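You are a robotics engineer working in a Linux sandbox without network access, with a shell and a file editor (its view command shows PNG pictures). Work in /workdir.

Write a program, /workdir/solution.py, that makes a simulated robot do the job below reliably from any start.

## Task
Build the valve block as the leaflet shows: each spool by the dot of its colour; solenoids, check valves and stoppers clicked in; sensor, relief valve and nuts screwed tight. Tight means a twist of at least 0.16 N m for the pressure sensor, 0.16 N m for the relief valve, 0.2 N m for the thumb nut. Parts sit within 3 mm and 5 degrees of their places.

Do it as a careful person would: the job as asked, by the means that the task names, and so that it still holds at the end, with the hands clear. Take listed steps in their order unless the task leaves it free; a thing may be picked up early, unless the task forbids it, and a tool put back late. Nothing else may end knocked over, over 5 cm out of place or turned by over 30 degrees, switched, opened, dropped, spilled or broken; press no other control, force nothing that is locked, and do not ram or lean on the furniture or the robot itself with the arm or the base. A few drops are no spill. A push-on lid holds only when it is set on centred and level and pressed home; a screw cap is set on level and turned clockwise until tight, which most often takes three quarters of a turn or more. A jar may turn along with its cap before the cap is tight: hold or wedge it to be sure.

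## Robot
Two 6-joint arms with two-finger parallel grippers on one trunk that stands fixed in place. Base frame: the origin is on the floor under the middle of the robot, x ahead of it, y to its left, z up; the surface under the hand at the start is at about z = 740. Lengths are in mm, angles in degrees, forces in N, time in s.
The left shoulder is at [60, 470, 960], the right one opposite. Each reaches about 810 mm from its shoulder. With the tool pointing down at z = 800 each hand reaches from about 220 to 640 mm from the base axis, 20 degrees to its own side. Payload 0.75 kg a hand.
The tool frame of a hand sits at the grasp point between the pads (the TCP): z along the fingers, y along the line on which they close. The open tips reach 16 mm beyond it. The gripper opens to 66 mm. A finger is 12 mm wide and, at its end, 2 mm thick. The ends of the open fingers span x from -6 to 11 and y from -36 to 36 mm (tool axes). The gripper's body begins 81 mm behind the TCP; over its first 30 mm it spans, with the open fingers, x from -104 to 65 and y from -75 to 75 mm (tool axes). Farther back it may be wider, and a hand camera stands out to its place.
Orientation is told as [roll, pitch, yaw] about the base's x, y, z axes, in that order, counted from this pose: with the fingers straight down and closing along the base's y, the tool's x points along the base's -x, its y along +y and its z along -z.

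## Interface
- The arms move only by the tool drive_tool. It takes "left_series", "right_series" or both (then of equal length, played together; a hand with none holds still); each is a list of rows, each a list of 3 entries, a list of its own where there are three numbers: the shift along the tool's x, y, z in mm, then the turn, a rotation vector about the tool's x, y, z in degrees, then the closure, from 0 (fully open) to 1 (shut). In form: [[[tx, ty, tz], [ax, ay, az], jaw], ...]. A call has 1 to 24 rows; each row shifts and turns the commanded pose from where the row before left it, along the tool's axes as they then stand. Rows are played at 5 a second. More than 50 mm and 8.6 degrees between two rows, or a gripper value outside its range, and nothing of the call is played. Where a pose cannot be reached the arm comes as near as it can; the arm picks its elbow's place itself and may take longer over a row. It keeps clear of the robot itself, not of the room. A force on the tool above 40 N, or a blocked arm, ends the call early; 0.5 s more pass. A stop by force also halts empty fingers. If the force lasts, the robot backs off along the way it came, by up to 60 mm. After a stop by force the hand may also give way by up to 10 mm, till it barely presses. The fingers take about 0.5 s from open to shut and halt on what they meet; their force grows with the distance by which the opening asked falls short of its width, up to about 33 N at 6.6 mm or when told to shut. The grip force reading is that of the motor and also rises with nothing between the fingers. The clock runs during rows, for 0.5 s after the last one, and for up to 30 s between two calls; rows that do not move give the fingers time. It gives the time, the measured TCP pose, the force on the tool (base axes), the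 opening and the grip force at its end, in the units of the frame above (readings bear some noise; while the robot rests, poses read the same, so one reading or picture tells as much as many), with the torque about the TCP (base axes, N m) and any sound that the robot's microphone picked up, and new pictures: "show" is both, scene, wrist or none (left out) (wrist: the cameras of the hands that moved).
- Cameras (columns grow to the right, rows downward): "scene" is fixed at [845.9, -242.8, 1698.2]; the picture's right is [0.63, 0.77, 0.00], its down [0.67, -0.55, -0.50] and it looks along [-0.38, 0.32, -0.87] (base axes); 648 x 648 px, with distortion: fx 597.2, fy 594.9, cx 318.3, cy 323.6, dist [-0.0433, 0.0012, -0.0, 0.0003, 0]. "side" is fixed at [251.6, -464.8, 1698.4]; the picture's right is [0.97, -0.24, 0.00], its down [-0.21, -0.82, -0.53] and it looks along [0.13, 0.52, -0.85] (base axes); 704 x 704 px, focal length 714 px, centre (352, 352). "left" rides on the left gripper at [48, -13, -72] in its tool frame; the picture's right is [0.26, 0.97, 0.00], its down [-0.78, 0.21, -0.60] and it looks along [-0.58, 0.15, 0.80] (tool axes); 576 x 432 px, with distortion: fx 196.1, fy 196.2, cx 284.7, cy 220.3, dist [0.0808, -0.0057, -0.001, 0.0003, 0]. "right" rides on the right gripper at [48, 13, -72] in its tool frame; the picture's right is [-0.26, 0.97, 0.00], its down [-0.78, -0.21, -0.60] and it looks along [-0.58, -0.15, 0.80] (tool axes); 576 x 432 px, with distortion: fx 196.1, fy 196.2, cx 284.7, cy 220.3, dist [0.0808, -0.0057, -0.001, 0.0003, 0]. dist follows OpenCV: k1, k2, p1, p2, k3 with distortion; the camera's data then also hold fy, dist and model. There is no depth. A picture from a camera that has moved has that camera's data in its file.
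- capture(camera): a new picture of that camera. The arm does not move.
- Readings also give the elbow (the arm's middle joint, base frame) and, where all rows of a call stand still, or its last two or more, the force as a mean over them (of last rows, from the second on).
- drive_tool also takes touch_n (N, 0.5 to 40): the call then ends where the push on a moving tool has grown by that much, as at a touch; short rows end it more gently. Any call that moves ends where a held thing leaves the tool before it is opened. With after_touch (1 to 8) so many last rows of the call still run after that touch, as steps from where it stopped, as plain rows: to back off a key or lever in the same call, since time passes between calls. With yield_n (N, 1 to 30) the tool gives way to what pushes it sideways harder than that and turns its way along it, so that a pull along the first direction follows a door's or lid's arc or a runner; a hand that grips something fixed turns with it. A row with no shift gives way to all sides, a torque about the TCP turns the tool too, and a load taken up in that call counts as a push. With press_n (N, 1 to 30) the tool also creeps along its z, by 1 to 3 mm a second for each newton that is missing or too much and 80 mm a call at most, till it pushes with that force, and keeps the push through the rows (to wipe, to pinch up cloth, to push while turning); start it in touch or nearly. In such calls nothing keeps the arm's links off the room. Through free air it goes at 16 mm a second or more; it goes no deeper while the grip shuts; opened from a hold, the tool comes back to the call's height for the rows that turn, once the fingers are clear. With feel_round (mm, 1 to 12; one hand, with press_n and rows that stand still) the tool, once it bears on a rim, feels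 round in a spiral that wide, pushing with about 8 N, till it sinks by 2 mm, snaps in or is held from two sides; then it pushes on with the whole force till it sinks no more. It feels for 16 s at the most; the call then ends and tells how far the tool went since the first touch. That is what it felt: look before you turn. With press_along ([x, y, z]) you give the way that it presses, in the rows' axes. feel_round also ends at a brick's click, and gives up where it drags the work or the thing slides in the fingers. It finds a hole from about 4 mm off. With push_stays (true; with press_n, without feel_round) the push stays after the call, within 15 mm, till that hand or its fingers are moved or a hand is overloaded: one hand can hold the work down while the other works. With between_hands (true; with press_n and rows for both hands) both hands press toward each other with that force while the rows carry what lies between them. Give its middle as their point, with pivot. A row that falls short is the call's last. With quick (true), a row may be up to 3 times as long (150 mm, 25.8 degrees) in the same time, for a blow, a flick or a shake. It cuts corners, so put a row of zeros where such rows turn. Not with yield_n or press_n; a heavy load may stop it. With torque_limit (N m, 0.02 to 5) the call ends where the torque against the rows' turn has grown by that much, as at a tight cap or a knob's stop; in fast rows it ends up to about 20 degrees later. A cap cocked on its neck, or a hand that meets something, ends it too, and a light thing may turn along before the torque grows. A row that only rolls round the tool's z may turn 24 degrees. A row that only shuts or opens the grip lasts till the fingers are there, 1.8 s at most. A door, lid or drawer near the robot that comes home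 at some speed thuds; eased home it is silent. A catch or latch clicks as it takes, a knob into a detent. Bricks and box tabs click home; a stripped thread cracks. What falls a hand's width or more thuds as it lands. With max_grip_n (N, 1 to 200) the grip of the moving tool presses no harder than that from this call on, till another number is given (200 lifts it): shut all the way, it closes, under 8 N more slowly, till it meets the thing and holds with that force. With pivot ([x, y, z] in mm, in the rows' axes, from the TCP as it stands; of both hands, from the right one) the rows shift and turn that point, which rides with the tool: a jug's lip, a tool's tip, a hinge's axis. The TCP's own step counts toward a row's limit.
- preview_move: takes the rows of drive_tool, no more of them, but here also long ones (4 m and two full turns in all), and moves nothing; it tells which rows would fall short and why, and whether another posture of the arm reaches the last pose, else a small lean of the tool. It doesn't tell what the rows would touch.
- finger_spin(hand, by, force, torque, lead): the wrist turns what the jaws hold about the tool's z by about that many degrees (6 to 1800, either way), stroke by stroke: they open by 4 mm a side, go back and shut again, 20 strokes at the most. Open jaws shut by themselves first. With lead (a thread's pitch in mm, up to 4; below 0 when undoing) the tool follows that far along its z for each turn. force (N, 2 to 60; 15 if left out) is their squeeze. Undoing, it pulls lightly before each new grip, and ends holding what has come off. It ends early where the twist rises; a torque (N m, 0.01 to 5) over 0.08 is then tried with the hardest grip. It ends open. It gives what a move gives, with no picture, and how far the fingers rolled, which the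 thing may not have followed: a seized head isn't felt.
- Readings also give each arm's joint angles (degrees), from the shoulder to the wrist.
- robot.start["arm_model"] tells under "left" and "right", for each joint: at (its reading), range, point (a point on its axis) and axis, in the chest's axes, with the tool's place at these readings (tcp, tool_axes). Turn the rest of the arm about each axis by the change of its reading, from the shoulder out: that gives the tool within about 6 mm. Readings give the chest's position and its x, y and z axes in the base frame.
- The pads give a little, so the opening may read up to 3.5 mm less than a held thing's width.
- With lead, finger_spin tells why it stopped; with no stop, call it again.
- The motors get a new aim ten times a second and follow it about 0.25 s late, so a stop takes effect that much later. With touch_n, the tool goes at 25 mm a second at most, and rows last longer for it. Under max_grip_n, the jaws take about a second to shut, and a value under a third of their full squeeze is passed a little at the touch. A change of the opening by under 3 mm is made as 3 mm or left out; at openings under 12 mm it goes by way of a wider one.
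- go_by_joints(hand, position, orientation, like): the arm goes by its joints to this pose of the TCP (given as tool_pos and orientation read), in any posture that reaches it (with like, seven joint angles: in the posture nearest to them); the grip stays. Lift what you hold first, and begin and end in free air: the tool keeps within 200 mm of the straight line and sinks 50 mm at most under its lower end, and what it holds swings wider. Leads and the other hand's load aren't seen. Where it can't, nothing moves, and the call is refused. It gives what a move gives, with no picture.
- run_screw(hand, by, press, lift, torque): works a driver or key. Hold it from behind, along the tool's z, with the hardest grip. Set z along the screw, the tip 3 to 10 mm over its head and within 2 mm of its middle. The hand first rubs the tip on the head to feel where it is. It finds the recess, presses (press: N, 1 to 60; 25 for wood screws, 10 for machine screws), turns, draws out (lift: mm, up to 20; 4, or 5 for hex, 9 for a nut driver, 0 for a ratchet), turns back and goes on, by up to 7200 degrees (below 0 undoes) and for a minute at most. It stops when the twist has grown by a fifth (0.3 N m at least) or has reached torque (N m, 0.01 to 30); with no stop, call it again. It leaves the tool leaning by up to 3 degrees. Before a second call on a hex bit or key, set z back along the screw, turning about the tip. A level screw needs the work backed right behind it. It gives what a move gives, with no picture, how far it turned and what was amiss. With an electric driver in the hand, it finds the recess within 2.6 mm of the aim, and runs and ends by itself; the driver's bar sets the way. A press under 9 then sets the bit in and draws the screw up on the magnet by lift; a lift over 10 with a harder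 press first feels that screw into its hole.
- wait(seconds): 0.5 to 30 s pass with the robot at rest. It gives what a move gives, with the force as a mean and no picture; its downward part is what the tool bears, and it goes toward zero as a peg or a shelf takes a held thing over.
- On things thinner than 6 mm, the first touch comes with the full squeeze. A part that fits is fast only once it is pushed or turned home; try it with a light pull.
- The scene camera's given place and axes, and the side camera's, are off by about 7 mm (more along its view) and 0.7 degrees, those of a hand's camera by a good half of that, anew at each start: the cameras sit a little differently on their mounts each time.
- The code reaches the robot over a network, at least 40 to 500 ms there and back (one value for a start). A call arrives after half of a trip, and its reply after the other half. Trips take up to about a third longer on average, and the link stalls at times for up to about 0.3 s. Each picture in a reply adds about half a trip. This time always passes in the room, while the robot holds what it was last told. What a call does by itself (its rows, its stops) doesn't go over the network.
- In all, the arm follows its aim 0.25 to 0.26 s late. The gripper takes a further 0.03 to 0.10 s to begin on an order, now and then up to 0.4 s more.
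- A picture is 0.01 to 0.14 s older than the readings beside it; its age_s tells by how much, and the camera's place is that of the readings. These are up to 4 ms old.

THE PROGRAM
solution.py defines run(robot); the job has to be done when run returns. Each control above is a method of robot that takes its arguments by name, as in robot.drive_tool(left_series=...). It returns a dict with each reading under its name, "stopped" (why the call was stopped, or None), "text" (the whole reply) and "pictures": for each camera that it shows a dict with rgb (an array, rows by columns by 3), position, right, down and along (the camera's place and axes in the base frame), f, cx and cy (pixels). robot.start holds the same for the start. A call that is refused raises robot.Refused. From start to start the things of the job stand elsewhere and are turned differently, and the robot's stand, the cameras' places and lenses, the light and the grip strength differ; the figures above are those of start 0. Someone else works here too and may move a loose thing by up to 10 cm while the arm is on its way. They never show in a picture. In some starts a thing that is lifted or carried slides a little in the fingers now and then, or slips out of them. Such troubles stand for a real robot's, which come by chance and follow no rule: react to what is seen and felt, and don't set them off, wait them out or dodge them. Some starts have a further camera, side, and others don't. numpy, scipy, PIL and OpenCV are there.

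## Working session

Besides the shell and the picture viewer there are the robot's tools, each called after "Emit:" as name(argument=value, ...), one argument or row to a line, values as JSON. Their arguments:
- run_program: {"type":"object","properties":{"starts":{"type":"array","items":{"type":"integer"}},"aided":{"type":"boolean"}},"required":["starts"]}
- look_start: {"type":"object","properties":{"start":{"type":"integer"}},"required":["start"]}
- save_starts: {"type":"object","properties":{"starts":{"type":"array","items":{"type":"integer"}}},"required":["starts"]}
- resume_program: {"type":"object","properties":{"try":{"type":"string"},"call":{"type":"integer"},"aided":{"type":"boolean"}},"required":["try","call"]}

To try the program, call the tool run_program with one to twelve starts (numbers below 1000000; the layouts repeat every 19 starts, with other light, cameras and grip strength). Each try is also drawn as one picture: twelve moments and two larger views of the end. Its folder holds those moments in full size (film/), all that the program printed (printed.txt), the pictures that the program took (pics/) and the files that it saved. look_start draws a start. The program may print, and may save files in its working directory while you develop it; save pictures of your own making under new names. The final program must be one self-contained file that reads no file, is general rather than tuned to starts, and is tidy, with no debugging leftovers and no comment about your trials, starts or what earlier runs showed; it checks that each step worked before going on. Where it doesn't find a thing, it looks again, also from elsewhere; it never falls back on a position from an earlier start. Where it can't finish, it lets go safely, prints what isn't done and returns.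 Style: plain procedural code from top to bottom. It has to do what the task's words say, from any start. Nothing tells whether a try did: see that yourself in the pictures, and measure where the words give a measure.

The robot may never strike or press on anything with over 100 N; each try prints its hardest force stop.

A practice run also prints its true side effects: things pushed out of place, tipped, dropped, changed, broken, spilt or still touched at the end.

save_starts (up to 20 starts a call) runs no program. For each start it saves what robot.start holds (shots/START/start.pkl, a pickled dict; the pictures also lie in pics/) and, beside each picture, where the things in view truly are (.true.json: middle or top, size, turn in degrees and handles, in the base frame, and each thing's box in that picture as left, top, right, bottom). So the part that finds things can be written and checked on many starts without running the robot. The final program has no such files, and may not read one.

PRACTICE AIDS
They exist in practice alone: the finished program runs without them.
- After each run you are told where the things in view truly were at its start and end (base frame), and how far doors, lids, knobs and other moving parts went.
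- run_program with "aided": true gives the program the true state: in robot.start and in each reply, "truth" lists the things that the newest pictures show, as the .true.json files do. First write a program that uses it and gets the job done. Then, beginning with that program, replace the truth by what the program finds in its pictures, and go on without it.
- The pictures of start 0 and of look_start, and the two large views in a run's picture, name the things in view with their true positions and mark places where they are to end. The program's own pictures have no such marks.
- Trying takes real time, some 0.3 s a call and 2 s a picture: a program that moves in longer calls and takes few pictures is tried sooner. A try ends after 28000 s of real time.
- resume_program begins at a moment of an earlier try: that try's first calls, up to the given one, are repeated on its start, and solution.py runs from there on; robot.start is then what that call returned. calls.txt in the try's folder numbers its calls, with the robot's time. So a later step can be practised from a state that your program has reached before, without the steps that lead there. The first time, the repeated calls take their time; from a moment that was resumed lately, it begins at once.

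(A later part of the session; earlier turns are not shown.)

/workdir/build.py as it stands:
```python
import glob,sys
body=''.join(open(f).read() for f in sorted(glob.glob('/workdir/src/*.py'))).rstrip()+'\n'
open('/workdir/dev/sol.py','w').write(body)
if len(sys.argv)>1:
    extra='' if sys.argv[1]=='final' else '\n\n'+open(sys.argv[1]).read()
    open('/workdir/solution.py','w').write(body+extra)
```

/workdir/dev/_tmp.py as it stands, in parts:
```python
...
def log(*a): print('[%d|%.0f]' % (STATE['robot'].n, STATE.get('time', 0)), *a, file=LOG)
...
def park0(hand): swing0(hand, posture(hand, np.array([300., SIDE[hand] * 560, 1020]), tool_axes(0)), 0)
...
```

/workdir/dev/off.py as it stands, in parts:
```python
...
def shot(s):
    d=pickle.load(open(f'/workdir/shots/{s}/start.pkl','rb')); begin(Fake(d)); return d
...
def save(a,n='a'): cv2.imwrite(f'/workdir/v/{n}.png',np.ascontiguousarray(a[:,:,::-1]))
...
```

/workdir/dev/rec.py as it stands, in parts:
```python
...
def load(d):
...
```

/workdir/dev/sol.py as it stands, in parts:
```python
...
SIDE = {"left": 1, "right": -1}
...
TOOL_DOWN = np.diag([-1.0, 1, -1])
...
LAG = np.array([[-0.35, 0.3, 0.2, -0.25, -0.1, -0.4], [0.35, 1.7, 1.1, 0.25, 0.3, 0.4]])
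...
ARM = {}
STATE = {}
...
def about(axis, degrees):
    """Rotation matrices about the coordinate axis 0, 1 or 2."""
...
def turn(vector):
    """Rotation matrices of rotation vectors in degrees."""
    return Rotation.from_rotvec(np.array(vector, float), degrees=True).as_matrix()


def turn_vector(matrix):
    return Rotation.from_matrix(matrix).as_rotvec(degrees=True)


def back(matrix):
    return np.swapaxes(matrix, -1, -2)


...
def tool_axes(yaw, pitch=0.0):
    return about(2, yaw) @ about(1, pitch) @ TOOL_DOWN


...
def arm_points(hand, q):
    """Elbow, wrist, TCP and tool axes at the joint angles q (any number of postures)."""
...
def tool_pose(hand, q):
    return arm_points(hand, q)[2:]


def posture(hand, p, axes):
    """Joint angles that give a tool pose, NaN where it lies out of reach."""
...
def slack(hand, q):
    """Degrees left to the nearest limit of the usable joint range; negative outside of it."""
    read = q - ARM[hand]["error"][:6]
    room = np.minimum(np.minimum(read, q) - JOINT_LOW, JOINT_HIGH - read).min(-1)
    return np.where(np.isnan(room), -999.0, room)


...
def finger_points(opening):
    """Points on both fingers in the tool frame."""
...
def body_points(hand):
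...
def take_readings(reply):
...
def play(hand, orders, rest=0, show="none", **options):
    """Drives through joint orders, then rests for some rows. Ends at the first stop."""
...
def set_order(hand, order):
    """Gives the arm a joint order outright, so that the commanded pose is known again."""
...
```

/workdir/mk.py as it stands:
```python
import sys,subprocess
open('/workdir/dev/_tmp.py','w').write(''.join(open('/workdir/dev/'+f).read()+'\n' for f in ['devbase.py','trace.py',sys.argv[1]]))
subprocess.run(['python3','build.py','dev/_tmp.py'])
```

Emit:
resume_program(
  try="008_start0",
  call=133,
  aided=true,
)

```text
start 0: the program ran to its end; ended at 406 s after 63 calls; force stops 0; side effects: none; picture: runs/016_start0/film.png
truly, at the start (base frame, mm): red spool middle [460.0, 346.0, 768.0], turned -90.0 degrees; blue spool middle [609.0, 486.0, 764.0], turned -44.0 degrees; red spool middle [485.0, 253.0, 764.0], turned -166.0 degrees; blue spool middle [460.0, 404.0, 768.0], turned -90.0 degrees; oil strainer middle [553.0, 138.0, 763.0], turned -94.0 degrees; retaining strap middle [320.0, 100.0, 758.0], turned -90.0 degrees; shift solenoid middle [675.0, 340.0, 754.0], turned -20.0 degrees; shift solenoid middle [277.0, 328.0, 754.0], turned 5.0 degrees; shift solenoid middle [353.0, 258.0, 754.0], turned 97.0 degrees; shift solenoid middle [597.0, 97.0, 754.0], turned -82.0 degrees; check valve middle [363.0, -65.0, 748.0], turned -12.0 degrees; port stopper middle [542.0, 52.0, 751.0], turned -148.0 degrees; thumb nut middle [305.0, -83.0, 753.0], turned -144.0 degrees; check valve middle [357.0, -234.0, 748.0], turned -83.0 degrees; port stopper middle [344.0, -133.0, 751.0], turned -49.0 degrees; thumb nut middle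 [351.0, -300.0, 753.0], turned -10.0 degrees
truly, at the end (base frame, mm): red spool middle [467.0, 78.0, 784.0], turned -117.0 degrees; blue spool middle [467.0, 34.0, 784.0], turned -92.0 degrees; blue spool middle [467.0, 122.0, 784.0], turned -112.0 degrees; oil strainer middle [553.0, 138.0, 763.0], turned -94.0 degrees; retaining strap middle [320.0, 100.0, 758.0], turned -90.0 degrees; shift solenoid middle [676.0, 370.0, 754.0], turned 79.0 degrees; shift solenoid middle [454.0, 53.0, 810.0], turned 112.0 degrees; shift solenoid middle [467.0, 166.0, 820.0], turned 95.0 degrees; shift solenoid middle [597.0, 97.0, 754.0], turned -82.0 degrees; check valve middle [363.0, -65.0, 748.0], turned -12.0 degrees; port stopper middle [542.0, 52.0, 751.0], turned -148.0 degrees; thumb nut middle [305.0, -83.0, 753.0], turned -144.0 degrees; check valve middle [357.0, -234.0, 748.0], turned -83.0 degrees; port stopper middle [344.0, -133.0, 751.0], turned -49.0 degrees; thumb nut middle [351.0, -300.0, 753.0], turned -10.0 degrees; pressure sensor middle [623.0, -261.0, 753.0], turned -139.0 degrees
Traceback (most recent call last):
  File "solution.py", line 1838, in run
    try: experiment()
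         ~~~~~~~~~~^^
  File "solution.py", line 1912, in experiment
    do('solenoid', [(22, y) for y in (22, -22, -66)]); checkpoint('s7')
    ~~^^^^^^^^^^^^^^^^^^^^^^^^^^^^^^^^^^^^^^^^^^^^^^^
  File "solution.py", line 1902, in do
    if not take_up(m): continue
           ~~~~~~~^^^
  File "solution.py", line 1869, in g
    try: r = f(*a, **k)
             ~^^^^^^^^^
  File "solution.py", line 1674, in take_up
    raise Trouble("the fingers did not get down beside the " + part["kind"])
<run_path>.Trouble: the fingers did not get down beside the solenoid
```

```bash
cd /workdir && cat runs/016_start0/log.txt | cut -c1-260
```

```text
[1|280] . l 0 [19.8 72.2 76.6] miss [ 1.1 -0.5  0.9] F [-0.  1. -1.] Tz -0.06 w 37.8   true-mine [0.  0.  0.5] tilt 0 yaw 95
[2|280] . r 0 [-150.8 -660.5  218.6] miss [0. 0. 0.] F [0. 0. 0.] Tz 0.01 w 66.1   
[2|280] take_up <left solenoid [279. 328. 755.] b-53 cost 1/5 -> seat [471.  79. 820.]>
[3|284]  . l 13 [-166.1  304.9    4.6] miss [28.1  8.8 15.5] F [ 1.  0. -2.] Tz 0.04 w 65.8   
[4|288]  . l 16 [-134.   233.4   23.8] miss [23.9  5.7 17.8] F [-2.  2.  1.] Tz -0.02 w 65.8   
[4|288]  measure <solenoid [279.3 328.4 754.7] [0.99 0.05 0.1 ] sh 0.48> [ ]
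[4|288]   = <solenoid [279. 328. 752.] [ 0.99  0.15 -0.  ] sh 0.54> true-mine [0.3 0.2 1.7] tilt 90 yaw 5
[4|288]  home_in left [290.7 329.7 769.8] [3. 0. 9.] 1.0
[5|290]   . l 2 [-135.   244.5   22.3] miss [24.6  6.1 18.4] F [-2.  1.  1.] Tz -0.05 w 36.7   
[6|292]   . l 6 [-130.3  236.5   -3.4] miss [27.8  6.4 18.3] F [-2.  1.  2.] Tz 0.04 w 36.7   
[7|293]   . l 4 [-134.5  241.    12. ] miss [24.3  6.1 18.3] F [ 2. -1. -2.] Tz -0.02 w 36.7   
[8|295]   . l 6 [-140.6  234.8  -15. ] miss [17.4  6.3 11.9] F [-1.  1.  1.] Tz 0.02 w 36.7   
[9|297]   . l 4 [-143.4  241.     5.6] miss [15.4  6.1 12. ] F [ 2. -1. -1.] Tz -0.03 w 36.7   
[10|298]   . l 6 [-149.2  235.   -20. ] miss [8.8 6.5 6.9] F [-3.  1.  1.] Tz 0.04 w 36.7   
[11|300]   . l 4 [-146.9  241.2    3.9] miss [11.9  6.2 10.3] F [ 2. -0. -1.] Tz -0.07 w 36.7   
[12|302]   . l 6 [-152.7  234.7  -22.1] miss [5.3 6.2 4.8] F [-1.  2.  2.] Tz 0.06 w 36.7   
[13|303]   . l 4 [-150.   240.5    1.6] miss [8.8 5.5 8. ] F [ 3. -0. -2.] Tz -0.01 w 36.7   
[14|305]   . l 6 [-155.2  234.2  -24.8] miss [2.8 5.7 2.1] F [-1.  2.  1.] Tz 0.07 w 36.7   
[15|307]   . l 4 [-151.4  240.2    1. ] miss [7.4 5.3 7.3] F [ 1.  0. -1.] Tz -0.01 w 36.7   
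[16|309]   . l 6 [-155.7  232.5  -26.6] miss [2.3 4.  0.3] F [-2.  2.  1.] Tz 0.01 w 36.7   
[16|309]  sink left [290.7 329.7 753.8] [ 0. -0.  1.]
[17|310]   . l 5 [-155.2  232.9  -41.7] miss [2.8 4.4 1.2] F [-3.  0.  3.] Tz -0.01 w 36.7   
[18|311]   . l 1 [-155.4  233.   -41.5] miss [2.9 4.4 2.6] F [-1. -3.  6.] Tz -0.09 w 37.0   
[19|312]   . l 1 [-155.1  232.9  -41.8] miss [2.8 4.3 3.7] F [-3. -1.  8.] Tz -0.03 w 37.0   
[19|312]   = 1.1 
[20|314]  . l 3 [-154.6  232.2  -41.8] miss [3.4 3.6 3.6] F [-3. -2.  9.] Tz 0.05 w 27.2   
[21|316]  . l 6 [-147.3  238.8    8.3] miss [7.3 6.6 5.2] F [ 2.  1. -4.] Tz -0.04 w 27.2   true-mine [-1.1  1.1  1.2] tilt 88 yaw 93
[21|316]  = True 
[21|316] put_in <left solenoid [279. 328. 752.] b-53 cost 1/5 -> seat [471.  79. 820.]>
[22|320]  . l 19 [ 15.3 -14.8  52.8] miss [ -4.3   8.6 -22.4] F [-5.  4.  5.] Tz -0.05 w 26.9   true-mine [-2.9 -0.7 -1. ] tilt 11 yaw 155
[22|320]  home_in left [468.3  77.9 848. ] [36.1 -0.  30.6] 0.6
[23|321]   . l 1 [23.9 -3.4 54.6] miss [ -1.5  14.3 -29. ] F [ 1.  0. -3.] Tz 0.02 w 26.9   true-mine [-2.8 -0.9 -0.5] tilt 11 yaw 156
[24|323]   . l 6 [27.1 -7.  48.1] miss [ 6.5 15.5 -8.5] F [-5.  6. 17.] Tz -0.25 w 26.9   true-mine [-3.1 -0.4 -1.3] tilt 9 yaw 155
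[25|325]   . l 4 [24.1 -6.  48.2] miss [  0.5  13.8 -24.6] F [ 1. -1. -2.] Tz 0.05 w 26.9   true-mine [-3.2 -1.1 -1.2] tilt 9 yaw 155
[26|326]   . l 6 [28.2 -7.5 47.7] miss [ 8.6 15.8 -3.5] F [-6.  8. 16.] Tz -0.39 w 26.9   true-mine [-4.  -1.3 -0.8] tilt 7 yaw 154
[27|328]   . l 4 [25.2 -6.3 49.2] miss [  1.5  13.4 -23.6] F [ 0.  2. -3.] Tz -0.05 w 26.9   true-mine [-3.1 -1.3 -1. ] tilt 8 yaw 155
[28|330]   . l 6 [27.9 -7.2 48. ] miss [ 8.3 16.1 -3.2] F [-6. 11. 16.] Tz -0.47 w 26.9   true-mine [-3.6 -1.3 -1. ] tilt 6 yaw 155
[29|332]   . l 4 [ 25.5 -10.2  54.5] miss [  1.9   9.5 -18.3] F [ 1.  2. -4.] Tz -0.03 w 26.9   true-mine [-2.5 -0.9 -0.3] tilt 6 yaw 156
[30|333]   . l 6 [ 28.7 -10.3  51.3] miss [ 9.1 13.1  0.1] F [-5. 13. 15.] Tz -0.45 w 26.9   true-mine [-3.5 -0.8 -1.2] tilt 4 yaw 155
[31|335]   . l 4 [26.  -9.5 54.2] miss [  2.3  10.2 -18.7] F [ 2.  2. -4.] Tz -0.07 w 26.9   true-mine [-3.  -0.5 -0.9] tilt 5 yaw 156
[32|337]   . l 6 [ 27.5 -10.8  51.7] miss [ 7.9 12.6  0.4] F [-4. 13. 14.] Tz -0.52 w 26.9   true-mine [-2.2 -0.2 -0.6] tilt 5 yaw 156
[33|338]   . l 4 [ 24.8 -11.1  56.3] miss [  1.2   8.6 -16.5] F [ 1.  2. -4.] Tz -0.05 w 26.9   true-mine [-1.8 -0.8 -1.1] tilt 6 yaw 156
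[34|340]   . l 6 [ 26.6 -16.5  53. ] miss [7.  6.8 1.8] F [-1. 11. 12.] Tz -0.41 w 26.9   true-mine [-1.3 -0.1 -0.9] tilt 15 yaw 155
[35|341]  . l 1 [ 26.5 -17.1  53.2] miss [6.9 6.3 1.9] F [-1. 10. 13.] Tz -0.37 w 26.9   true-mine [-1.2  0.4 -1. ] tilt 15 yaw 155
[35|341]  lower left [468.3  77.9 844. ] -4.5 8
[36|342]   . l 2 [ 27.  -17.2  53.5] miss [7.4 6.1 4.4] F [-3. 12. 14.] Tz -0.43 w 26.9   true-mine [-1.8  0.7 -1.3] tilt 15 yaw 155
[37|343]   . l 2 [ 27.5 -17.3  53.3] miss [8.  6.  3.9] F [-3. 13. 18.] Tz -0.44 w 26.9   true-mine [-1.3 -0.3 -1.1] tilt 15 yaw 155
[38|344]   . l 2 [ 28.5 -17.6  52.5] miss [8.9 5.8 3.3] F [-2. 13. 22.] Tz -0.31 w 26.9   true-mine [-1.3 -0.  -0.4] tilt 13 yaw 155
[38|344]   = 5.3 
[38|344]  feel_for_hole left [468.3  77.9 844. ] 10
[39|345]   . l 1 [ 29.1 -17.6  52.8] miss [0.7 0.  0.3] F [-1.  7.  4.] Tz -0.10 w 26.9   true-mine [-1.  -0.1 -0.7] tilt 13 yaw 154
[40|362]   . l 3 [ 36.8 -18.6  48.2] miss [ 8.4 -1.1 -4.4] F [1. 2. 7.] Tz -0.02 w 26.6  {'the left tool went since the first touch': [7.7, -1.3, -5.1]} true-mine [-0.9 -0.6 -0. ] tilt 15 yaw 152
[41|363]   . l 0 [ 30.2 -23.   46.7] miss [ 1.8 -5.5 -5.9] F [ 1.  4. 15.] Tz -0.14 w 26.9   true-mine [-0.6 -0.5  0.7] tilt 26 yaw 150
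[41|363]   = [479.   78.2 844. ] 
[41|363]  lower left [479.   78.2 844. ] -13 32 5
[42|364]   . l 2 [ 16.6 -44.   31.5] miss [-13.6 -20.9 -10.2] F [ 6. -0.  6.] Tz -0.08 w 27.4   true-mine [0.8 0.9 1.9] tilt 76 yaw 127
[42|364]   = -15.8 
[42|364]  let_go left
[43|365]   . l 1 [  7.8 -49.9  25.8] miss [-8.9 -5.9 -5.7] F [ 3.  3. 11.] Tz -0.11 w 26.9   true-mine [1.5 1.5 2.7] tilt 90 yaw 117
[44|367]   . l 3 [  1.9 -48.8  19. ] miss [-14.7  -4.8 -12.4] F [-2.  7.  7.] Tz 0.11 w 34.7   true-mine [6.9 2.5 9.5] tilt 90 yaw 112
[45|369]   . l 8 [-40.1 -70.6  39. ] miss [-40.8 -23.8 -24.9] F [ 1. -0. -2.] Tz 0.01 w 35.8   true-mine [-12.8 -25.1 -10. ] tilt 90 yaw 112
[45|369] take_up <left solenoid [677. 343. 756.] b-112 cost 3/21 -> table [364. 690. 754.]>
[46|375]  . l 16 [181.2 201.8   6.1] miss [-12.9 -23.7 -22.5] F [-4.  2.  1.] Tz -0.07 w 65.8   
[47|380]  . l 23 [235.  223.3  -2.6] miss [ -3.5 -24.7 -11.7] F [-4.  1.  1.] Tz -0.04 w 65.8   
[47|380]  measure <solenoid [677.4 343.3 755.6] [ 0.94 -0.33 -0.01] sh 0.44> [ ]
[47|380]   = <solenoid [677.1 344.1 754.3] [ 0.94 -0.33  0.  ] sh 0.58> true-mine [ 0.2 -1.5 -0.6] tilt 90 yaw -20
[47|380]  home_in left [685.3 345.3 776. ] [3. 0. 9.] 1.0
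[48|382]   . l 1 [232.4 231.1  -5. ] miss [  0.2 -27.7  -7.7] F [ 5. -1. -1.] Tz -0.02 w 36.7   
[49|383]   . l 6 [231.4 202.2 -20.3] miss [ -4.5 -44.3  -3.4] F [-5.  2.  3.] Tz 0.00 w 36.7   
[50|385]   . l 4 [230.2 229.4 -12.8] miss [ -3.6 -24.5  -7.7] F [ 5. -0. -1.] Tz -0.03 w 36.7   
[51|387]   . l 6 [239.4 214.1 -15.9] miss [  2.8 -29.9   4.9] F [-4.  0.  2.] Tz 0.00 w 36.7   
[52|388]   . l 4 [233.7 241.7  -4.3] miss [ -0.1 -12.2   0.8] F [ 4. -1. -1.] Tz -0.02 w 36.7   
[53|390]   . l 6 [237.6 224.  -16.7] miss [  1.  -20.    4.1] F [-4. -0.  1.] Tz 0.03 w 36.7   
[54|392]   . l 4 [233.8 245.4  -3.9] miss [ 0.  -8.4  1.2] F [ 5. -2. -2.] Tz -0.02 w 36.7   
[55|394]   . l 6 [237.2 229.6 -16.8] miss [  0.7 -14.4   4. ] F [-5.  1.  0.] Tz 0.00 w 36.7   
[56|395]   . l 4 [234.6 246.3  -2.7] miss [ 0.8 -7.5  2.4] F [ 6. -1. -1.] Tz -0.03 w 36.7   
[57|397]   . l 6 [237.2 233.8 -17.9] miss [  0.7 -10.2   2.9] F [-5.  0.  1.] Tz 0.04 w 36.7   
[58|398]   . l 4 [234.1 246.7  -3.2] miss [ 0.3 -7.1  1.9] F [ 5. -1. -1.] Tz 0.01 w 36.7   
[59|400]   . l 6 [237.6 236.2 -17. ] miss [ 1.1 -7.8  3.8] F [-3. -0.  2.] Tz 0.03 w 36.7   
[59|400]  sink left [684.3 342.6 760.2] [0.1 0.2 1. ]
[60|402]   . l 5 [236.9 224.8 -27.1] miss [  1.3 -16.6   9.4] F [-1. -2.  5.] Tz 0.05 w 36.4   
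[61|403]   . l 1 [236.3 223.5 -30. ] miss [  1.  -17.9   9.3] F [-5. -1.  6.] Tz 0.00 w 36.4   
[62|404]   . l 1 [238.  223.6 -30.6] miss [  2.4 -17.8  10.9] F [-3. -1.  6.] Tz 0.08 w 36.4   
[62|404]   = 5.9 
[63|406]  . l 6 [240.6 227.1  13.9] miss [-0.6 -5.6  0.6] F [-2. -0. -1.] Tz -0.03 w 36.7   
[63|406]  TROUBLE the fingers did not get down beside the solenoid
Traceback (most recent call last):
  File "solution.py", line 1838, in run
    try: experiment()
         ~~~~~~~~~~^^
  File "solution.py", line 1912, in experiment
    do('solenoid', [(22, y) for y in (22, -22, -66)]); checkpoint('s7')
    ~~^^^^^^^^^^^^^^^^^^^^^^^^^^^^^^^^^^^^^^^^^^^^^^^
  File "solution.py", line 1902, in do
    if not take_up(m): continue
           ~~~~~~~^^^
  File "solution.py", line 1869, in g
    try: r = f(*a, **k)
             ~^^^^^^^^^
  File "solution.py", line 1674, in take_up
    raise Trouble("the fingers did not get down beside the " + part["kind"])
<run_path>.Trouble: the fingers did not get down beside the solenoid
```

View /workdir/runs/016_start0/film.png

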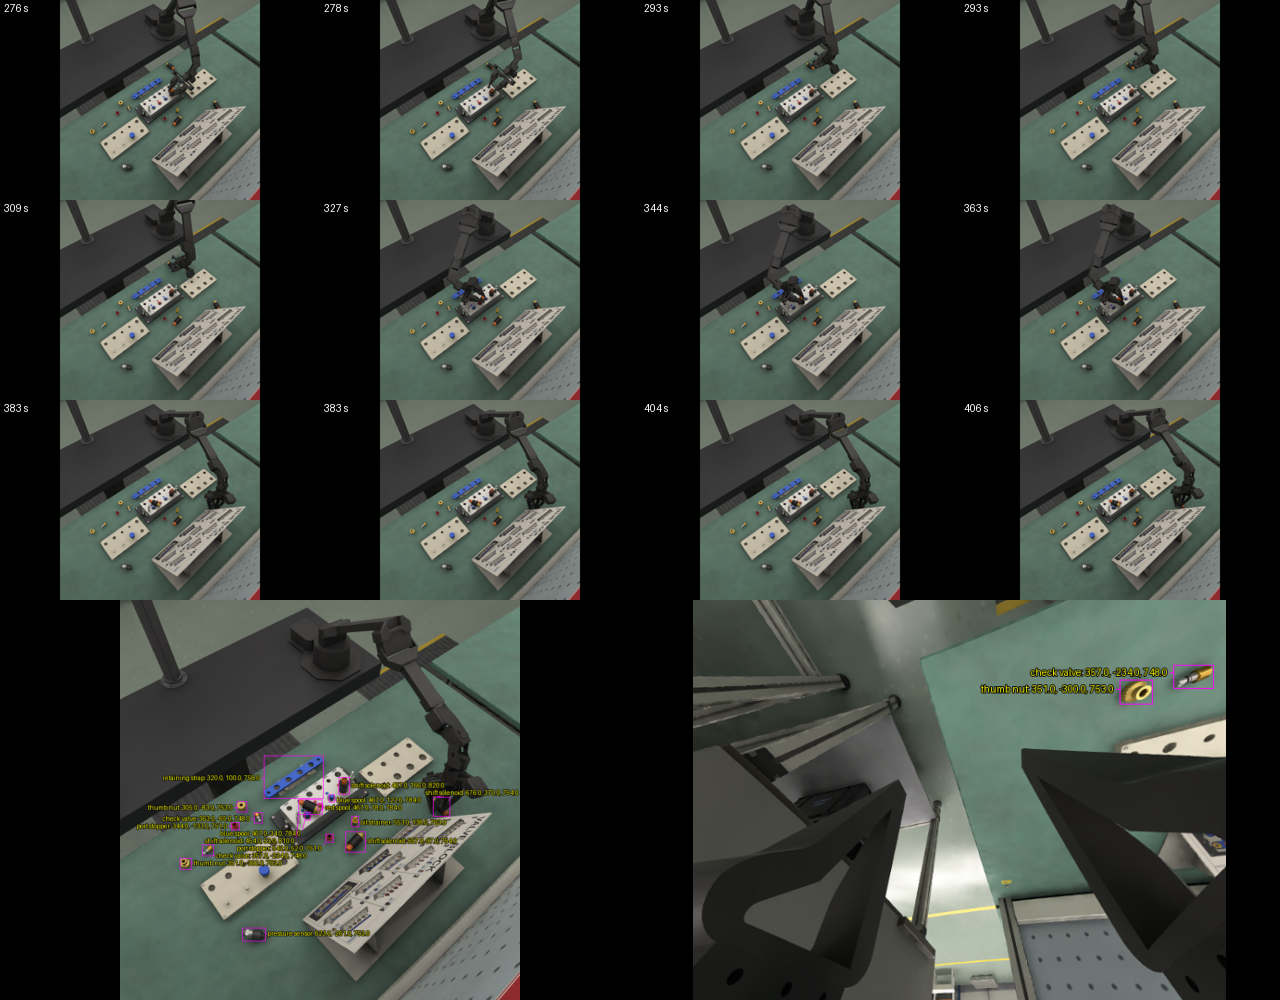

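```bash
cd /workdir && cat > t30.py <<'E'
import sys; sys.path.insert(0,'dev')
from off import *
L=load('runs/016_start0')
n,A,S=pickle.load(open('ck/s2.pkl','rb')); ARM.update(A); STATE.update(S)
def P(rep,h):
    r,p,y=rep[h+'_orientation']; return np.array(rep[h+'_tool_pos']),about(2,y)@about(1,p)@about(0,r)@TOOL_DOWN
h='left'
print('order',A[h]['order'],'read',A[h]['read'])
for e in L[:5]+L[39:43]:
    take_readings(e['rep']); print(e['n'],e['name'],{k:v for k,v in e['kw'].items() if 'series' not in k},ARM[h]['read'],e['rep'].get('left_tool_pos'),e['rep'].get('left_orientation'))
    if e['name']=='go_by_joints': print(e['rep']['text'][:600])
for i0,i1 in ((1,5),(41,48)):
  for name in ('asked','read'):
    kw=L[i0]['kw']; r,p_,y=kw['orientation']
    p,ax=(np.array(kw['position']),about(2,y)@about(1,p_)@about(0,r)@TOOL_DOWN) if name=='asked' else P(L[i0]['rep'],h)
    for e in L[i0+1:i1]:
        if 'left_series' not in e['kw']: continue
        for s,t,j in e['kw']['left_series']: p=p+ax@s; ax=ax@turn(t)
        take_readings(e['rep']); print(name,e['n'],ARM[h]['read']-posture(h,p,ax))
E
python3 t30.py
```

```text
order [20.68 28.58 98.8  63.34 54.11 65.19] read [20.29 30.39 99.99 63.48 54.22 64.36]
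0 start {} [20.37 30.28 99.89 63.04 53.99 64.96] [454.8, 169.9, 863.7] [0.0, 48.7, 86.1]
1 go_by_joints {'hand': 'left', 'position': [461.0, 163.9, 883.9], 'orientation': [-3.7, 49.8, 83.2], 'like': [20.675227642278728, 28.577674320737984, 0.0, 98.79839385821775, 63.3410619219858, 54.10682781116157, 65.18705676590125]} [20.42 30.28 99.71 62.97 53.97 65.05] [455.2, 169.0, 864.3] [-0.2, 48.7, 85.9]
time: 279.5
left_tool_pos: [455.2, 169.0, 864.3]
left_orientation: [-0.2, 48.7, 85.9]
left_wrist_force: [-0.4, 0.7, -0.7]
left_wrist_torque: [-0.05, -0.03, -0.05]
left_width: 37.8
left_grip_force: 0.1
left_joint angles: [20.4, 30.3, 0.0, 99.7, 63.0, 54.0, 65.0]
left_elbow: [250.1, 398.9, 1189.0]
right_tool_pos: [292.8, -557.9, 1014.8]
right_orientation: [0.9, 2.3, 1.7]
right_wrist_force: [0.3, -0.2, -0.2]
right_wrist_torque: [-0.01, -0.04, 0.02]
right_width: 66.1
right_grip_force: 0.0
right_joint angles: [-20.6, -18.5, 0.0, 117.9, -0.1, 83.1, -22.4]
right_elbow: [24.0, -455.9, 1262.8]
chest po
2 go_by_joints {'hand': 'right', 'position': [294.8, -558.5, 1019.3], 'orientation': [0.5, 1.3, 1.9], 'like': [-20.61966710108666, -18.915622062112423, 0.0, 117.3256133281366, -0.05107532050040881, 83.00181582651255, -22.55485812123988]} [20.46 30.31 99.67 62.99 54.04 65.  ] [455.3, 168.9, 864.5] [-0.2, 48.8, 85.8]
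time: 280.4
left_tool_pos: [455.3, 168.9, 864.5]
left_orientation: [-0.2, 48.8, 85.8]
left_wrist_force: [-0.1, 0.5, -1.6]
left_wrist_torque: [-0.01, 0.0, -0.02]
left_width: 37.8
left_grip_force: 0.0
left_joint angles: [20.5, 30.3, 0.0, 99.7, 63.0, 54.0, 65.0]
left_elbow: [250.1, 398.9, 1189.0]
right_tool_pos: [292.8, -557.9, 1014.8]
right_orientation: [0.9, 2.3, 1.7]
right_wrist_force: [0.2, 0.1, 0.1]
right_wrist_torque: [-0.02, -0.01, 0.01]
right_width: 66.1
right_grip_force: 0.1
right_joint angles: [-20.6, -18.5, 0.0, 117.9, -0.1, 83.1, -22.4]
right_elbow: [24.0, -455.9, 1262.8]
chest positi
3 drive_tool {'show': 'wrist'} [-22.53  16.52 155.33  75.22  49.18   3.06] [268.6, 398.3, 799.0] [-8.3, 47.0, 93.6]
4 drive_tool {'show': 'wrist'} [ 24.02  20.96 116.02   5.17  67.69  20.42] [313.2, 338.9, 818.4] [5.6, 24.4, 0.6]
39 drive_tool {'show': 'none'} [ 61.2   52.6   63.78 -61.79  75.01 111.74] [473.7, 70.9, 856.9] [0.4, -58.4, 26.4]
40 drive_tool {'show': 'none', 'press_n': 10, 'feel_round': 4, 'press_along': [0.8011437952934163, 0.0, 0.5984719034865887]} [ 60.52  52.25  65.48 -63.31  71.43 112.48] [480.8, 69.2, 852.0] [-1.4, -58.3, 25.4]
41 go_by_joints {'hand': 'left', 'position': [454.6, 48.9, 838.6], 'orientation': [-3.7, -52.1, 25.4], 'like': [62.64737637316424, 51.39930928984492, 0.0, 66.307712492652, -57.48650460449676, 68.59814732894962, 112.00182814584711]} [ 60.53  51.19  65.7  -59.54  70.2  111.86] [474.5, 65.5, 850.3] [-3.4, -54.6, 27.5]
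time: 363.3
left_tool_pos: [474.5, 65.5, 850.3]
left_orientation: [-3.4, -54.6, 27.5]
left_wrist_force: [0.9, 4.2, 14.7]
left_wrist_torque: [0.34, -0.07, 0.12]
left_width: 26.9
left_grip_force: 32.8
left_joint angles: [60.5, 51.2, 0.0, 65.7, -59.5, 70.2, 111.8]
left_elbow: [193.1, 233.9, 1101.8]
right_tool_pos: [292.8, -557.9, 1014.8]
right_orientation: [0.9, 2.3, 1.8]
right_wrist_force: [0.2, -0.9, -0.6]
right_wrist_torque: [0.01, 0.0, -0.03]
right_width: 66.1
right_grip_force: 0.0
right_joint angles: [-20.6, -18.5, 0.0, 117.9, -0.1, 83.1, -22.4]
right_elbow: [24.0, -455.9, 1262.8]
chest posi
42 drive_tool {'show': 'none'} [ 62.15  53.94  61.66 -55.92  70.57 110.85] [460.5, 45.4, 834.7] [-3.9, -51.6, 27.6]
asked 3 [ 2.11 -5.64 -1.94 -0.2  -0.16  2.65]
asked 4 [ 0.07 -3.01 -0.96 -4.89  0.02  3.57]
read 3 [ 3.98 -6.21 -2.32  2.52  1.76  1.3 ]
read 4 [ 0.33 -4.71 -1.82 -4.47  0.08  3.45]
asked 42 [-1.98 -0.14 -0.42 -1.88  0.16 -0.66]
asked 43 [-1.99  0.2  -0.36 -2.06  1.28  0.07]
asked 44 [-1.96  0.11  0.35 -0.23  0.93  0.02]
asked 45 [-0.01  2.13  1.01  0.18 -0.13  0.27]
asked 46 [-0.2   0.57  0.87  0.28  0.03 -0.43]
asked 47 [ 0.1   0.59  1.   -0.26  0.11  0.1 ]
read 42 [ 0.13 -0.06  0.29  0.26 -1.45 -0.62]
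read 43 [ 0.09  0.26  0.39  0.12 -0.34  0.  ]
read 44 [ 0.12  0.16  1.09  1.95 -0.69 -0.05]
read 45 [ 1.81  1.98  2.01  2.42 -1.83  0.06]
read 46 [ 1.72  2.42  1.03  2.34 -1.05 -0.88]
read 47 [ 2.08  3.28  0.67  1.88 -0.02 -1.06]
```

```bash
cd /workdir && cat >> t30.py <<'E'
from scipy.optimize import least_squares
kw=L[1]['kw']; q0=np.delete(kw['like'],2)
def res(x):
    p,ax=tool_pose(h,q0+x); out=[]
    for e in L[3:17]:
        for s,t,j in e['kw']['left_series']: p=p+ax@s; ax=ax@turn(t)
        take_readings(e['rep']); out.append(ARM[h]['read']-posture(h,p,ax)-LAG.mean(0))
    return np.array(out)
r=least_squares(lambda x:res(x).ravel(),np.zeros(6)); print(r.x); print(res(r.x)); print(tool_pose(h,q0+r.x)[0]-tool_pose(h,q0)[0], turn_vector(tool_pose(h,q0+r.x)[1]@tool_pose(h,q0)[1].T))
E
python3 t30.py | tail -17; grep -n "go_by_joints" runs/01[0-4]_start0/calls.txt | head -20 | cut -c1-200
```

```text
read 47 [ 2.08  3.28  0.67  1.88 -0.02 -1.06]
[ 0.78 -3.54 -2.29 -5.4  -2.05  2.65]
[[ 0.55 -0.26 -0.77 -0.11 -0.63  1.  ]
 [-0.2  -0.5   0.36  0.17 -0.39 -0.32]
 [ 0.25 -0.43  0.33 -0.17 -0.3  -0.17]
 [-0.37 -0.6   0.4   0.09 -0.21  0.33]
 [ 0.14  0.72 -0.56  0.46 -0.37 -0.94]
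 [-0.22 -0.51  0.08 -0.11 -0.01  0.79]
 [ 0.31  0.64 -0.38  0.28 -0.64 -0.16]
 [-0.24 -0.47  0.29  0.14 -0.15  0.52]
 [ 0.19  0.71 -0.61  0.31 -0.31 -0.63]
 [-0.29 -0.5   0.33  0.03 -0.03  0.59]
 [ 0.27  0.74 -0.5   0.35 -0.39 -0.67]
 [-0.29 -0.44  0.36 -0.1  -0.04  0.75]
 [ 0.25  0.53 -0.36  0.27 -0.47 -0.12]
 [-0.35 -0.29  0.16  0.01  0.02  0.38]]
[13.24 -0.32 30.08] [ 2.63 -6.36 -0.6 ]
runs/010_start0/calls.txt:1:1 1.1 s go_by_joints
runs/010_start0/calls.txt:2:2 2.0 s go_by_joints
runs/010_start0/calls.txt:35:35 110.5 s go_by_joints
runs/010_start0/calls.txt:36:36 111.4 s go_by_joints
runs/011_start0/calls.txt:1:1 1.1 s go_by_joints
runs/011_start0/calls.txt:2:2 2.0 s go_by_joints
runs/011_start0/calls.txt:35:35 110.5 s go_by_joints
runs/011_start0/calls.txt:36:36 111.4 s go_by_joints
runs/011_start0/calls.txt:134:134 279.5 s go_by_joints
runs/011_start0/calls.txt:135:135 280.4 s go_by_joints
runs/012_start0/calls.txt:1:1 1.1 s go_by_joints
runs/012_start0/calls.txt:2:2 2.0 s go_by_joints
runs/012_start0/calls.txt:35:35 110.5 s go_by_joints
runs/012_start0/calls.txt:36:36 111.4 s go_by_joints
runs/012_start0/calls.txt:134:134 279.5 s go_by_joints
runs/012_start0/calls.txt:135:135 280.4 s go_by_joints
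runs/013_start0/calls.txt:1:1 1.1 s go_by_joints
runs/013_start0/calls.txt:2:2 2.0 s go_by_joints
runs/013_start0/calls.txt:35:35 110.5 s go_by_joints
runs/013_start0/calls.txt:36:36 111.4 s go_by_joints
```

```bash
cd /workdir && cat > t31.py <<'E'
import sys; sys.path.insert(0,'dev')
from off import *
L=load('runs/016_start0')
print(L[3]['rep']['text']); print(np.array([s+t+[j] for s,t,j in L[3]['kw']['left_series']]))
print(L[1]['rep']['text'][600:])
L=load('runs/011_start0')
for e in L[:4]: print(e['n'],e['name'],{k:v for k,v in e['kw'].items() if 'series' not in k},e['rep']['left_joint angles'])
E
python3 t31.py
```

```text
time: 284.4
left_tool_pos: [268.6, 398.3, 799.0]
left_orientation: [-8.3, 47.0, 93.6]
left_wrist_force: [1.2, 0.1, -1.9]
left_wrist_torque: [-0.05, 0.02, 0.02]
left_width: 65.8
left_grip_force: 0.0
left_joint angles: [-22.5, 16.6, 0.0, 155.3, 75.3, 49.2, 3.0]
left_elbow: [192.0, 524.9, 1231.1]
left hand out of reach, approached as far as the arm can: row 10 (row 10: the arm would meet the robot's body; short by 8.0 mm and 0.0 degrees)
right_tool_pos: [292.8, -557.9, 1014.8]
right_orientation: [0.9, 2.3, 1.8]
right_wrist_force: [-0.6, -1.0, 0.8]
right_wrist_torque: [0.01, 0.02, 0.02]
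right_width: 66.1
right_grip_force: 0.0
right_joint angles: [-20.6, -18.5, 0.0, 117.9, -0.1, 83.1, -22.4]
right_elbow: [24.0, -455.9, 1262.8]
left joints allow a turn about the tool's z of: [170.0, -20.0]
chest position: [0.2, -0.1, 960.0]
chest axes: [[1.0, 0.0, 0.0], [0.0, 1.0, 0.0], [0.0, 0.0, 1.0]]
[[ 29.5   -5.7  -26.7    3.     1.01   3.58   0.  ]
 [-37.4    7.4  -15.6    1.01  -1.08  -0.69   0.  ]
 [-36.4   11.4  -15.5    1.    -0.99  -0.79   0.  ]
 [-34.8   15.5  -15.3    1.    -0.89  -0.89   0.  ]
 [-32.8   19.9  -15.     1.01  -0.77  -1.     0.  ]
 [-29.8   24.3  -14.5    1.05  -0.64  -1.1    0.  ]
 [-25.9   28.8  -13.7    1.09  -0.48  -1.21   0.  ]
 [-20.8   33.1  -12.7    1.17  -0.29  -1.31   0.  ]
 [-14.2   36.9  -11.1    1.28  -0.05  -1.41   0.  ]
 [ -6.    39.5   -9.     1.43   0.22  -1.47   0.  ]
 [ -7.2   19.8   12.8   -4.05   1.58  -4.7    0.  ]
 [  0.     0.     0.     0.     0.     0.     0.  ]
 [  0.     0.     0.     0.     0.     0.     0.  ]]
sition: [0.2, -0.1, 960.0]
chest axes: [[1.0, 0.0, 0.0], [0.0, 1.0, 0.0], [0.0, 0.0, 1.0]]
0 start {} [20.4, 30.3, 0.0, 99.9, 63.1, 54.0, 64.9]
1 go_by_joints {'hand': 'left', 'position': [461.0, 163.9, 883.9], 'orientation': [-3.7, 49.8, 83.2], 'like': [20.675227642278728, 28.577674320737984, 0.0, 98.79839385821775, 63.3410619219858, 54.10682781116157, 65.18705676590125]} [20.4, 30.3, 0.0, 99.7, 63.0, 54.0, 65.0]
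2 go_by_joints {'hand': 'right', 'position': [294.8, -558.5, 1019.3], 'orientation': [0.5, 1.3, 1.9], 'like': [-20.61966710108666, -18.915622062112423, 0.0, 117.3256133281366, -0.05107532050040881, 83.00181582651255, -22.55485812123988]} [20.5, 30.3, 0.0, 99.7, 63.0, 54.0, 65.0]
3 drive_tool {'show': 'none'} [22.6, 48.1, 0.0, 51.5, 30.0, 74.6, -77.2]
```

```bash
cd /workdir && cat > dev/e7.py <<'E'
def experiment():
    R = STATE['robot']; rng = np.random.default_rng(1); out = []
    for h in SIDE: set_order(h, ARM[h]['read'] - [0, 2, 0, 0, 0, 0])
    park0('right')
    h = 'left'
    for home in ([360, 430, 900], [330, 200, 900]):
        q0 = posture(h, np.array(home, float), tool_axes(0)); play(h, [q0], 1); set_order(h, q0); q0 = ARM[h]['order'].copy()
        n = 0
        while n < 170:
            p = rng.uniform([130, home[1] - 230, 750], [330, home[1] + 260, 930]); ax = tool_axes(rng.uniform(-180, 180), rng.uniform(-55, 55)) @ about(0, rng.uniform(-20, 20))
            q = posture(h, p, ax)
            if not slack(h, q) > 1: continue
            path = np.linspace(q0, q, 25)[1:]; P, A = tool_pose(h, np.vstack([q0, path]))
            rows = [[(A[k].T @ (P[k + 1] - P[k])).tolist(), turn_vector(A[k].T @ A[k + 1]).tolist(), 0.0] for k in range(24)]
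            try: r = STATE['robot'].r.preview_move(left_series=rows)
            except R.Refused as e: log('refused', e); n += 1; continue
            out.append((path, r['text'])); n += 1
            if n < 12: log(q.round(), r['text'][:700])
    pickle.dump(out, open('prev.pkl', 'wb'))
E
python3 mk.py e7.py
```

```text
(no output)
```

Emit:
run_program(
  starts=[0],
)

```text
start 0: the program ran to its end; ended at 76 s after 347 calls; force stops 0; side effects: none; picture: runs/017_start0/film.png
truly, at the start (base frame, mm): red spool middle [460.0, 346.0, 768.0], turned -90.0 degrees; blue spool middle [609.0, 486.0, 764.0], turned -44.0 degrees; red spool middle [485.0, 253.0, 764.0], turned -166.0 degrees; blue spool middle [460.0, 404.0, 768.0], turned -90.0 degrees; oil strainer middle [553.0, 138.0, 763.0], turned -94.0 degrees; retaining strap middle [320.0, 100.0, 758.0], turned -90.0 degrees; shift solenoid middle [675.0, 340.0, 754.0], turned -20.0 degrees; shift solenoid middle [277.0, 328.0, 754.0], turned 5.0 degrees; shift solenoid middle [353.0, 258.0, 754.0], turned 97.0 degrees; shift solenoid middle [597.0, 97.0, 754.0], turned -82.0 degrees; check valve middle [363.0, -65.0, 748.0], turned -12.0 degrees; port stopper middle [542.0, 52.0, 751.0], turned -148.0 degrees; thumb nut middle [305.0, -83.0, 753.0], turned -144.0 degrees; check valve middle [357.0, -234.0, 748.0], turned -83.0 degrees; port stopper middle [344.0, -133.0, 751.0], turned -49.0 degrees; thumb nut middle [351.0, -300.0, 753.0], turned -10.0 degrees
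truly, at the end (base frame, mm): red spool middle [460.0, 346.0, 768.0], turned -90.0 degrees; blue spool middle [609.0, 486.0, 764.0], turned -44.0 degrees; red spool middle [485.0, 253.0, 764.0], turned -166.0 degrees; blue spool middle [460.0, 404.0, 768.0], turned -90.0 degrees; oil strainer middle [553.0, 138.0, 763.0], turned -94.0 degrees; retaining strap middle [320.0, 100.0, 758.0], turned -90.0 degrees; shift solenoid middle [675.0, 340.0, 754.0], turned -20.0 degrees; shift solenoid middle [277.0, 328.0, 754.0], turned 5.0 degrees; shift solenoid middle [353.0, 258.0, 754.0], turned 97.0 degrees; shift solenoid middle [597.0, 97.0, 754.0], turned -82.0 degrees; check valve middle [363.0, -65.0, 748.0], turned -12.0 degrees; port stopper middle [542.0, 52.0, 751.0], turned -148.0 degrees; thumb nut middle [305.0, -83.0, 753.0], turned -144.0 degrees; check valve middle [357.0, -234.0, 748.0], turned -83.0 degrees; port stopper middle [344.0, -133.0, 751.0], turned -49.0 degrees; thumb nut middle [351.0, -300.0, 753.0], turned -10.0 degrees
```

```bash
cd /workdir && head -c 2500 runs/017_start0/log.txt; cat > t32.py <<'E'
import sys,re; sys.path.insert(0,'dev')
from off import *
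import collections
shot(0)
D=pickle.load(open('runs/017_start0/prev.pkl','rb'))
print(collections.Counter(re.sub(r'[-\d.]+','#',m) for p,t in D for m in re.findall(r'row \d+: ([^;]*);',t)))
E
python3 t32.py
```

```text
[1|1] . l 0 [ 394.5  292.4 1051.2] miss [-1.   0.7  3.4] F [ 3. -2.  1.] Tz 0.01 w 66.1   
[2|2] . r 0 [346.6 -61.1 999.3] miss [-0.2 -1.  -0.7] F [4. 4. 0.] Tz -0.04 w 66.1   
[3|5] . r 13 [ 301.4 -560.1 1016.2] miss [ -45.2 -499.    16.9] F [ 2. -1.  0.] Tz -0.04 w 66.1   
[4|7] . l 6 [357.2 428.9 895.7] miss [ -37.3  136.5 -155.5] F [ 2. -1. -0.] Tz 0.03 w 66.1   
[5|8] . l 0 [357.6 429.2 895.6] miss [ -36.8  136.8 -155.6] F [0. 1. 0.] Tz 0.05 w 66.1   
[5|8] [-37.  19. 131. -21.  46. 142.] every row is in reach
[5|8] [ 32. -13. 156. -51.  25. -93.] every row is in reach
[5|8] [ 35. -14. 144.  17.  64. -53.] every row is in reach
[5|8] [ -34.   22.  115.   23.   79. -133.] every row is in reach
[5|8] [ 29. -17. 141.  12.  52.  26.] every row is in reach
[5|8] [  78.  -30.  161.  -58.   20. -101.] every row is in reach
[5|8] [ 41.  -1. 144.  59.  43.  71.] every row is in reach
[5|8] [  33.   -4.  143.  -37.   45. -107.] every row is in reach
[5|8] [-20. -10. 149. -53.  28. -70.] every row is in reach
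[5|8] [ 38.  -1. 125.  17.  48. -93.] every row is in reach
[5|8] [  30.   17.  122.   18.   63. -159.] every row is in reach
[6|43] . l 7 [325.9 204.6 893.6] miss [ -31.7 -224.6   -2. ] F [-3.  2. -0.] Tz -0.02 w 66.1   
[7|44] . l 0 [326.  204.5 893.6] miss [ -31.7 -224.7   -2. ] F [-1.  1.  0.] Tz -0.03 w 66.1   
[7|44] [ 72.  40.  90. -17.  59. -72.] left hand would fall short: row 24 (row 24: the arm would meet the robot's body; short by 9.0 mm and 6.0 degrees; no clear posture reaches the last pose from here; it does with the tool turned by [-14.0, 5.0, -2.0] degrees about the base axes)
[7|44] [ 59.   3. 142. -52.  41. -25.] every row is in reach
[7|44] [ 80.  35. 115. -90.  39. -51.] left hand would fall short: row 18, 19, 20, 21, 22, 23, 24 (row 18: the arm would meet the robot's body; short by 14.0 mm and 10.0 degrees; no clear posture reaches the last pose from here; it does with the tool turned by [14.0, 27.0, 3.0] degrees about the base axes)
[7|44] [  49.    6.  149.   82.   27. -160.] left hand would fall short: row 16, 17, 18, 19, 20, 21, 22, 23, 24 (row 16: the arm would meet the robot's body; short by 5.0 mm and 5.0 degrees; no clear posture reaches the last pose from here)
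[7|44] [ 58.  43.  73.  -7.  80. -30.] every row is in reach
[7|44] [63. 41. 82.  9. 43. 94.] every row is in reach
[7|44] [ 84.   9. 133. -31.  32. 113.] left hand would fall short: row 19, 20, 21, 22, 23, 24 (row 19: the arm would meet the robot's body; short by 3.0 mCounter({"the arm would meet the robot's body": 108})
```

```bash
cd /workdir && cat >> t32.py <<'E'
import matplotlib
E
sed -i '$ d' t32.py; cat >> t32.py <<'E'
h='left'
free=[];hit=[]
for path,t in D:
    m=re.search(r'\(row (\d+)',t); k=int(m.group(1))-1 if m else 24
    free+=list(path[:k])
    if m: hit.append((path[k],path[max(k-1,0)]))
free=np.array(free); H=np.array([a for a,b in hit])
def pts(q):
    e,w,p,ax=arm_points(h,q); loc=np.vstack([body_points(h),finger_points(66).reshape(-1,3)])
    return p[:,None]+loc@back(ax)
X=pts(H); F=pts(free)
# draw side & top views of free points vs. extreme hit points
im=np.full((900,1500,3),255,np.uint8)
f=F.reshape(-1,3); f=f[f[:,0]<330]
for k,(a,b,oa,ob) in enumerate(((1,0,100,0),(0,2,-950,-650))):
    u=(f[:,a]+oa).astype(int); v=(f[:,b]+ob).astype(int); ok=(u>=0)&(u<1500)&(v>=0)&(v<900) if k==0 else None
    if k==0: im[v[ok],u[ok]]=(150,150,150)
im2=np.full((500,1500,3),255,np.uint8)
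for k,(lo,hi) in enumerate(((-100,200),(200,380),(380,560),(560,800))):
    g=f[(f[:,1]>lo)&(f[:,1]<hi)]; im2[np.clip(1200-g[:,2],0,499).astype(int),np.clip(g[:,0],0,370).astype(int)+375*k]=(100,100,100)
    for x in range(0,370,50): cv2.line(im2,(x+375*k,0),(x+375*k,499),(255,200,200) if x else (255,0,0))
for z in range(700,1200,50): cv2.line(im2,(0,1200-z),(1499,1200-z),(200,200,255)); cv2.putText(im2,str(z),(0,1200-z),0,.4,(0,0,0))
save(np.vstack([im[:350],im2]))
for q,x in list(zip(H,X))[::3]:
    i=x[:,0].argmin(); e,w,p,ax=arm_points(h,q); print(q.round(),'minx',x[i].round(),'wrist',w.round(),'tcp',p.round())
E
python3 t32.py
```

```text
Counter({"the arm would meet the robot's body": 108})
[-27. -10. 151.   8.  50.  24.] minx [146. 559. 921.] wrist [ 235.  559. 1033.] tcp [212. 522. 837.]
[ 50.   7. 133.  10.  71.   5.] minx [122. 290. 844.] wrist [ 246.  252. 1020.] tcp [156. 309. 851.]
[ 15.  -2. 145.   9.  59. 127.] minx [166. 393. 944.] wrist [ 284.  410. 1023.] tcp [206. 403. 839.]
[-38.  18. 157.  87.  38. -24.] minx [151. 617. 924.] wrist [199. 579. 928.] tcp [281. 486. 771.]
[-37.  -3. 149.   4.  40.  77.] minx [146. 573. 902.] wrist [ 230.  598. 1014.] tcp [219. 578. 816.]
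[   2.  -14.  154.   25.   53. -124.] minx [140. 427. 940.] wrist [ 238.  465. 1036.] tcp [203. 398. 851.]
[-41.   5. 159. -71.  21. 121.] minx [ 97. 637. 869.] wrist [186. 579. 965.] tcp [163. 649. 778.]
[ 28. -20. 155.   1.  54.   6.] minx [116. 394. 942.] wrist [ 206.  391. 1048.] tcp [174. 404. 851.]
[-18. -16. 155.   5.  56. -39.] minx [129. 499. 942.] wrist [ 224.  523. 1041.] tcp [182. 495. 847.]
[  6. -14. 154. -36.  64. 140.] minx [135. 509. 955.] wrist [ 237.  451. 1036.] tcp [195. 562. 875.]
[ 48. -11. 153.  42.  34. -71.] minx [ 93. 303. 926.] wrist [ 187.  331. 1030.] tcp [157. 254. 848.]
[ 49. -15. 152. -25.  60. 117.] minx [118. 394. 969.] wrist [ 180.  331. 1047.] tcp [207. 413. 867.]
[ 28.  28. 141. -35.  57. -11.] minx [173. 423. 844.] wrist [282. 352. 902.] tcp [225. 490. 769.]
[ -8.  11. 145.  -3.  54.  12.] minx [170. 526. 790.] wrist [296. 504. 967.] tcp [195. 497. 795.]
[-43.  12. 136. -13.  53. 134.] minx [125. 655. 930.] wrist [262. 660. 988.] tcp [188. 640. 803.]
[-26. -15. 162.  34.  23.  28.] minx [ 141.  505. 1039.] wrist [ 189.  534. 1016.] tcp [252. 517. 827.]
[-12.   5. 148.  24.  55.  42.] minx [165. 472. 912.] wrist [278. 517. 986.] tcp [213. 433. 817.]
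[ 12.  -8. 155.  -2.  38. -94.] minx [146. 437. 902.] wrist [ 235.  432. 1013.] tcp [216. 440. 814.]
[ 47.   8. 135.  55.  39. -92.] minx [147. 196. 937.] wrist [ 250.  263. 1009.] tcp [199. 167. 841.]
[ 61.  22. 110.  -3.  78.  24.] minx [158. 197. 932.] wrist [ 250.  131. 1011.] tcp [207. 225. 840.]
[ 60.  18. 114.  45.  42.  49.] minx [151.  79. 956.] wrist [ 244.  146. 1029.] tcp [185.  56. 861.]
[ 72.  47.  80. -16.  81. 115.] minx [157. -17. 971.] wrist [211.  -8. 944.] tcp [235.  93. 772.]
[61. 47. 77. 19. 89. 40.] minx [172.  58. 783.] wrist [303.  23. 955.] tcp [197.  83. 796.]
[ 48.  11. 153. -53.  40. 140.] minx [137. 311. 970.] wrist [195. 323. 954.] tcp [248. 416. 785.]
[ 52.  11. 145. -14.  40.  63.] minx [136. 289. 848.] wrist [206. 281. 968.] tcp [198. 341. 777.]
[ 76.  30. 113. -73.  32. 135.] minx [ 99.  73. 960.] wrist [153. 100. 948.] tcp [271.  51. 794.]
[ 51.  12. 135.  51.  34.  -1.] minx [143. 190. 908.] wrist [238. 250. 990.] tcp [189. 172. 812.]
[ 63.  12. 123.  -9.  63.  30.] minx [139. 229. 922.] wrist [ 210.  172. 1028.] tcp [208. 240. 840.]
[ 70.  24. 107. -14.  59.   6.] minx [134. 113. 912.] wrist [ 199.   93. 1009.] tcp [227. 137. 816.]
[ 72.  38.  87. -16.  57.  10.] minx [148.  23. 886.] wrist [205.  16. 990.] tcp [249.  33. 796.]
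[ 10.   7. 140.  27.  66.  18.] minx [177. 381. 831.] wrist [313. 423. 997.] tcp [207. 358. 840.]
[ 61.  30. 109.   6.  57.  36.] minx [159. 137. 865.] wrist [253. 120. 966.] tcp [214. 158. 774.]
[ 43.  -0. 139. -15.  82.  -6.] minx [139. 344. 956.] wrist [ 248.  296. 1035.] tcp [190. 419. 888.]
[ 72.  26. 105. -19.  70.  -5.] minx [130. 137. 923.] wrist [ 190.   81. 1009.] tcp [227. 161. 830.]
[ 21. -15. 150.  -5.  61. 113.] minx [141. 395. 953.] wrist [ 240.  400. 1055.] tcp [197. 432. 863.]
[ 59.   8. 126.   2.  52. -22.] minx [135. 218. 928.] wrist [ 222.  200. 1041.] tcp [208. 214. 842.]
```

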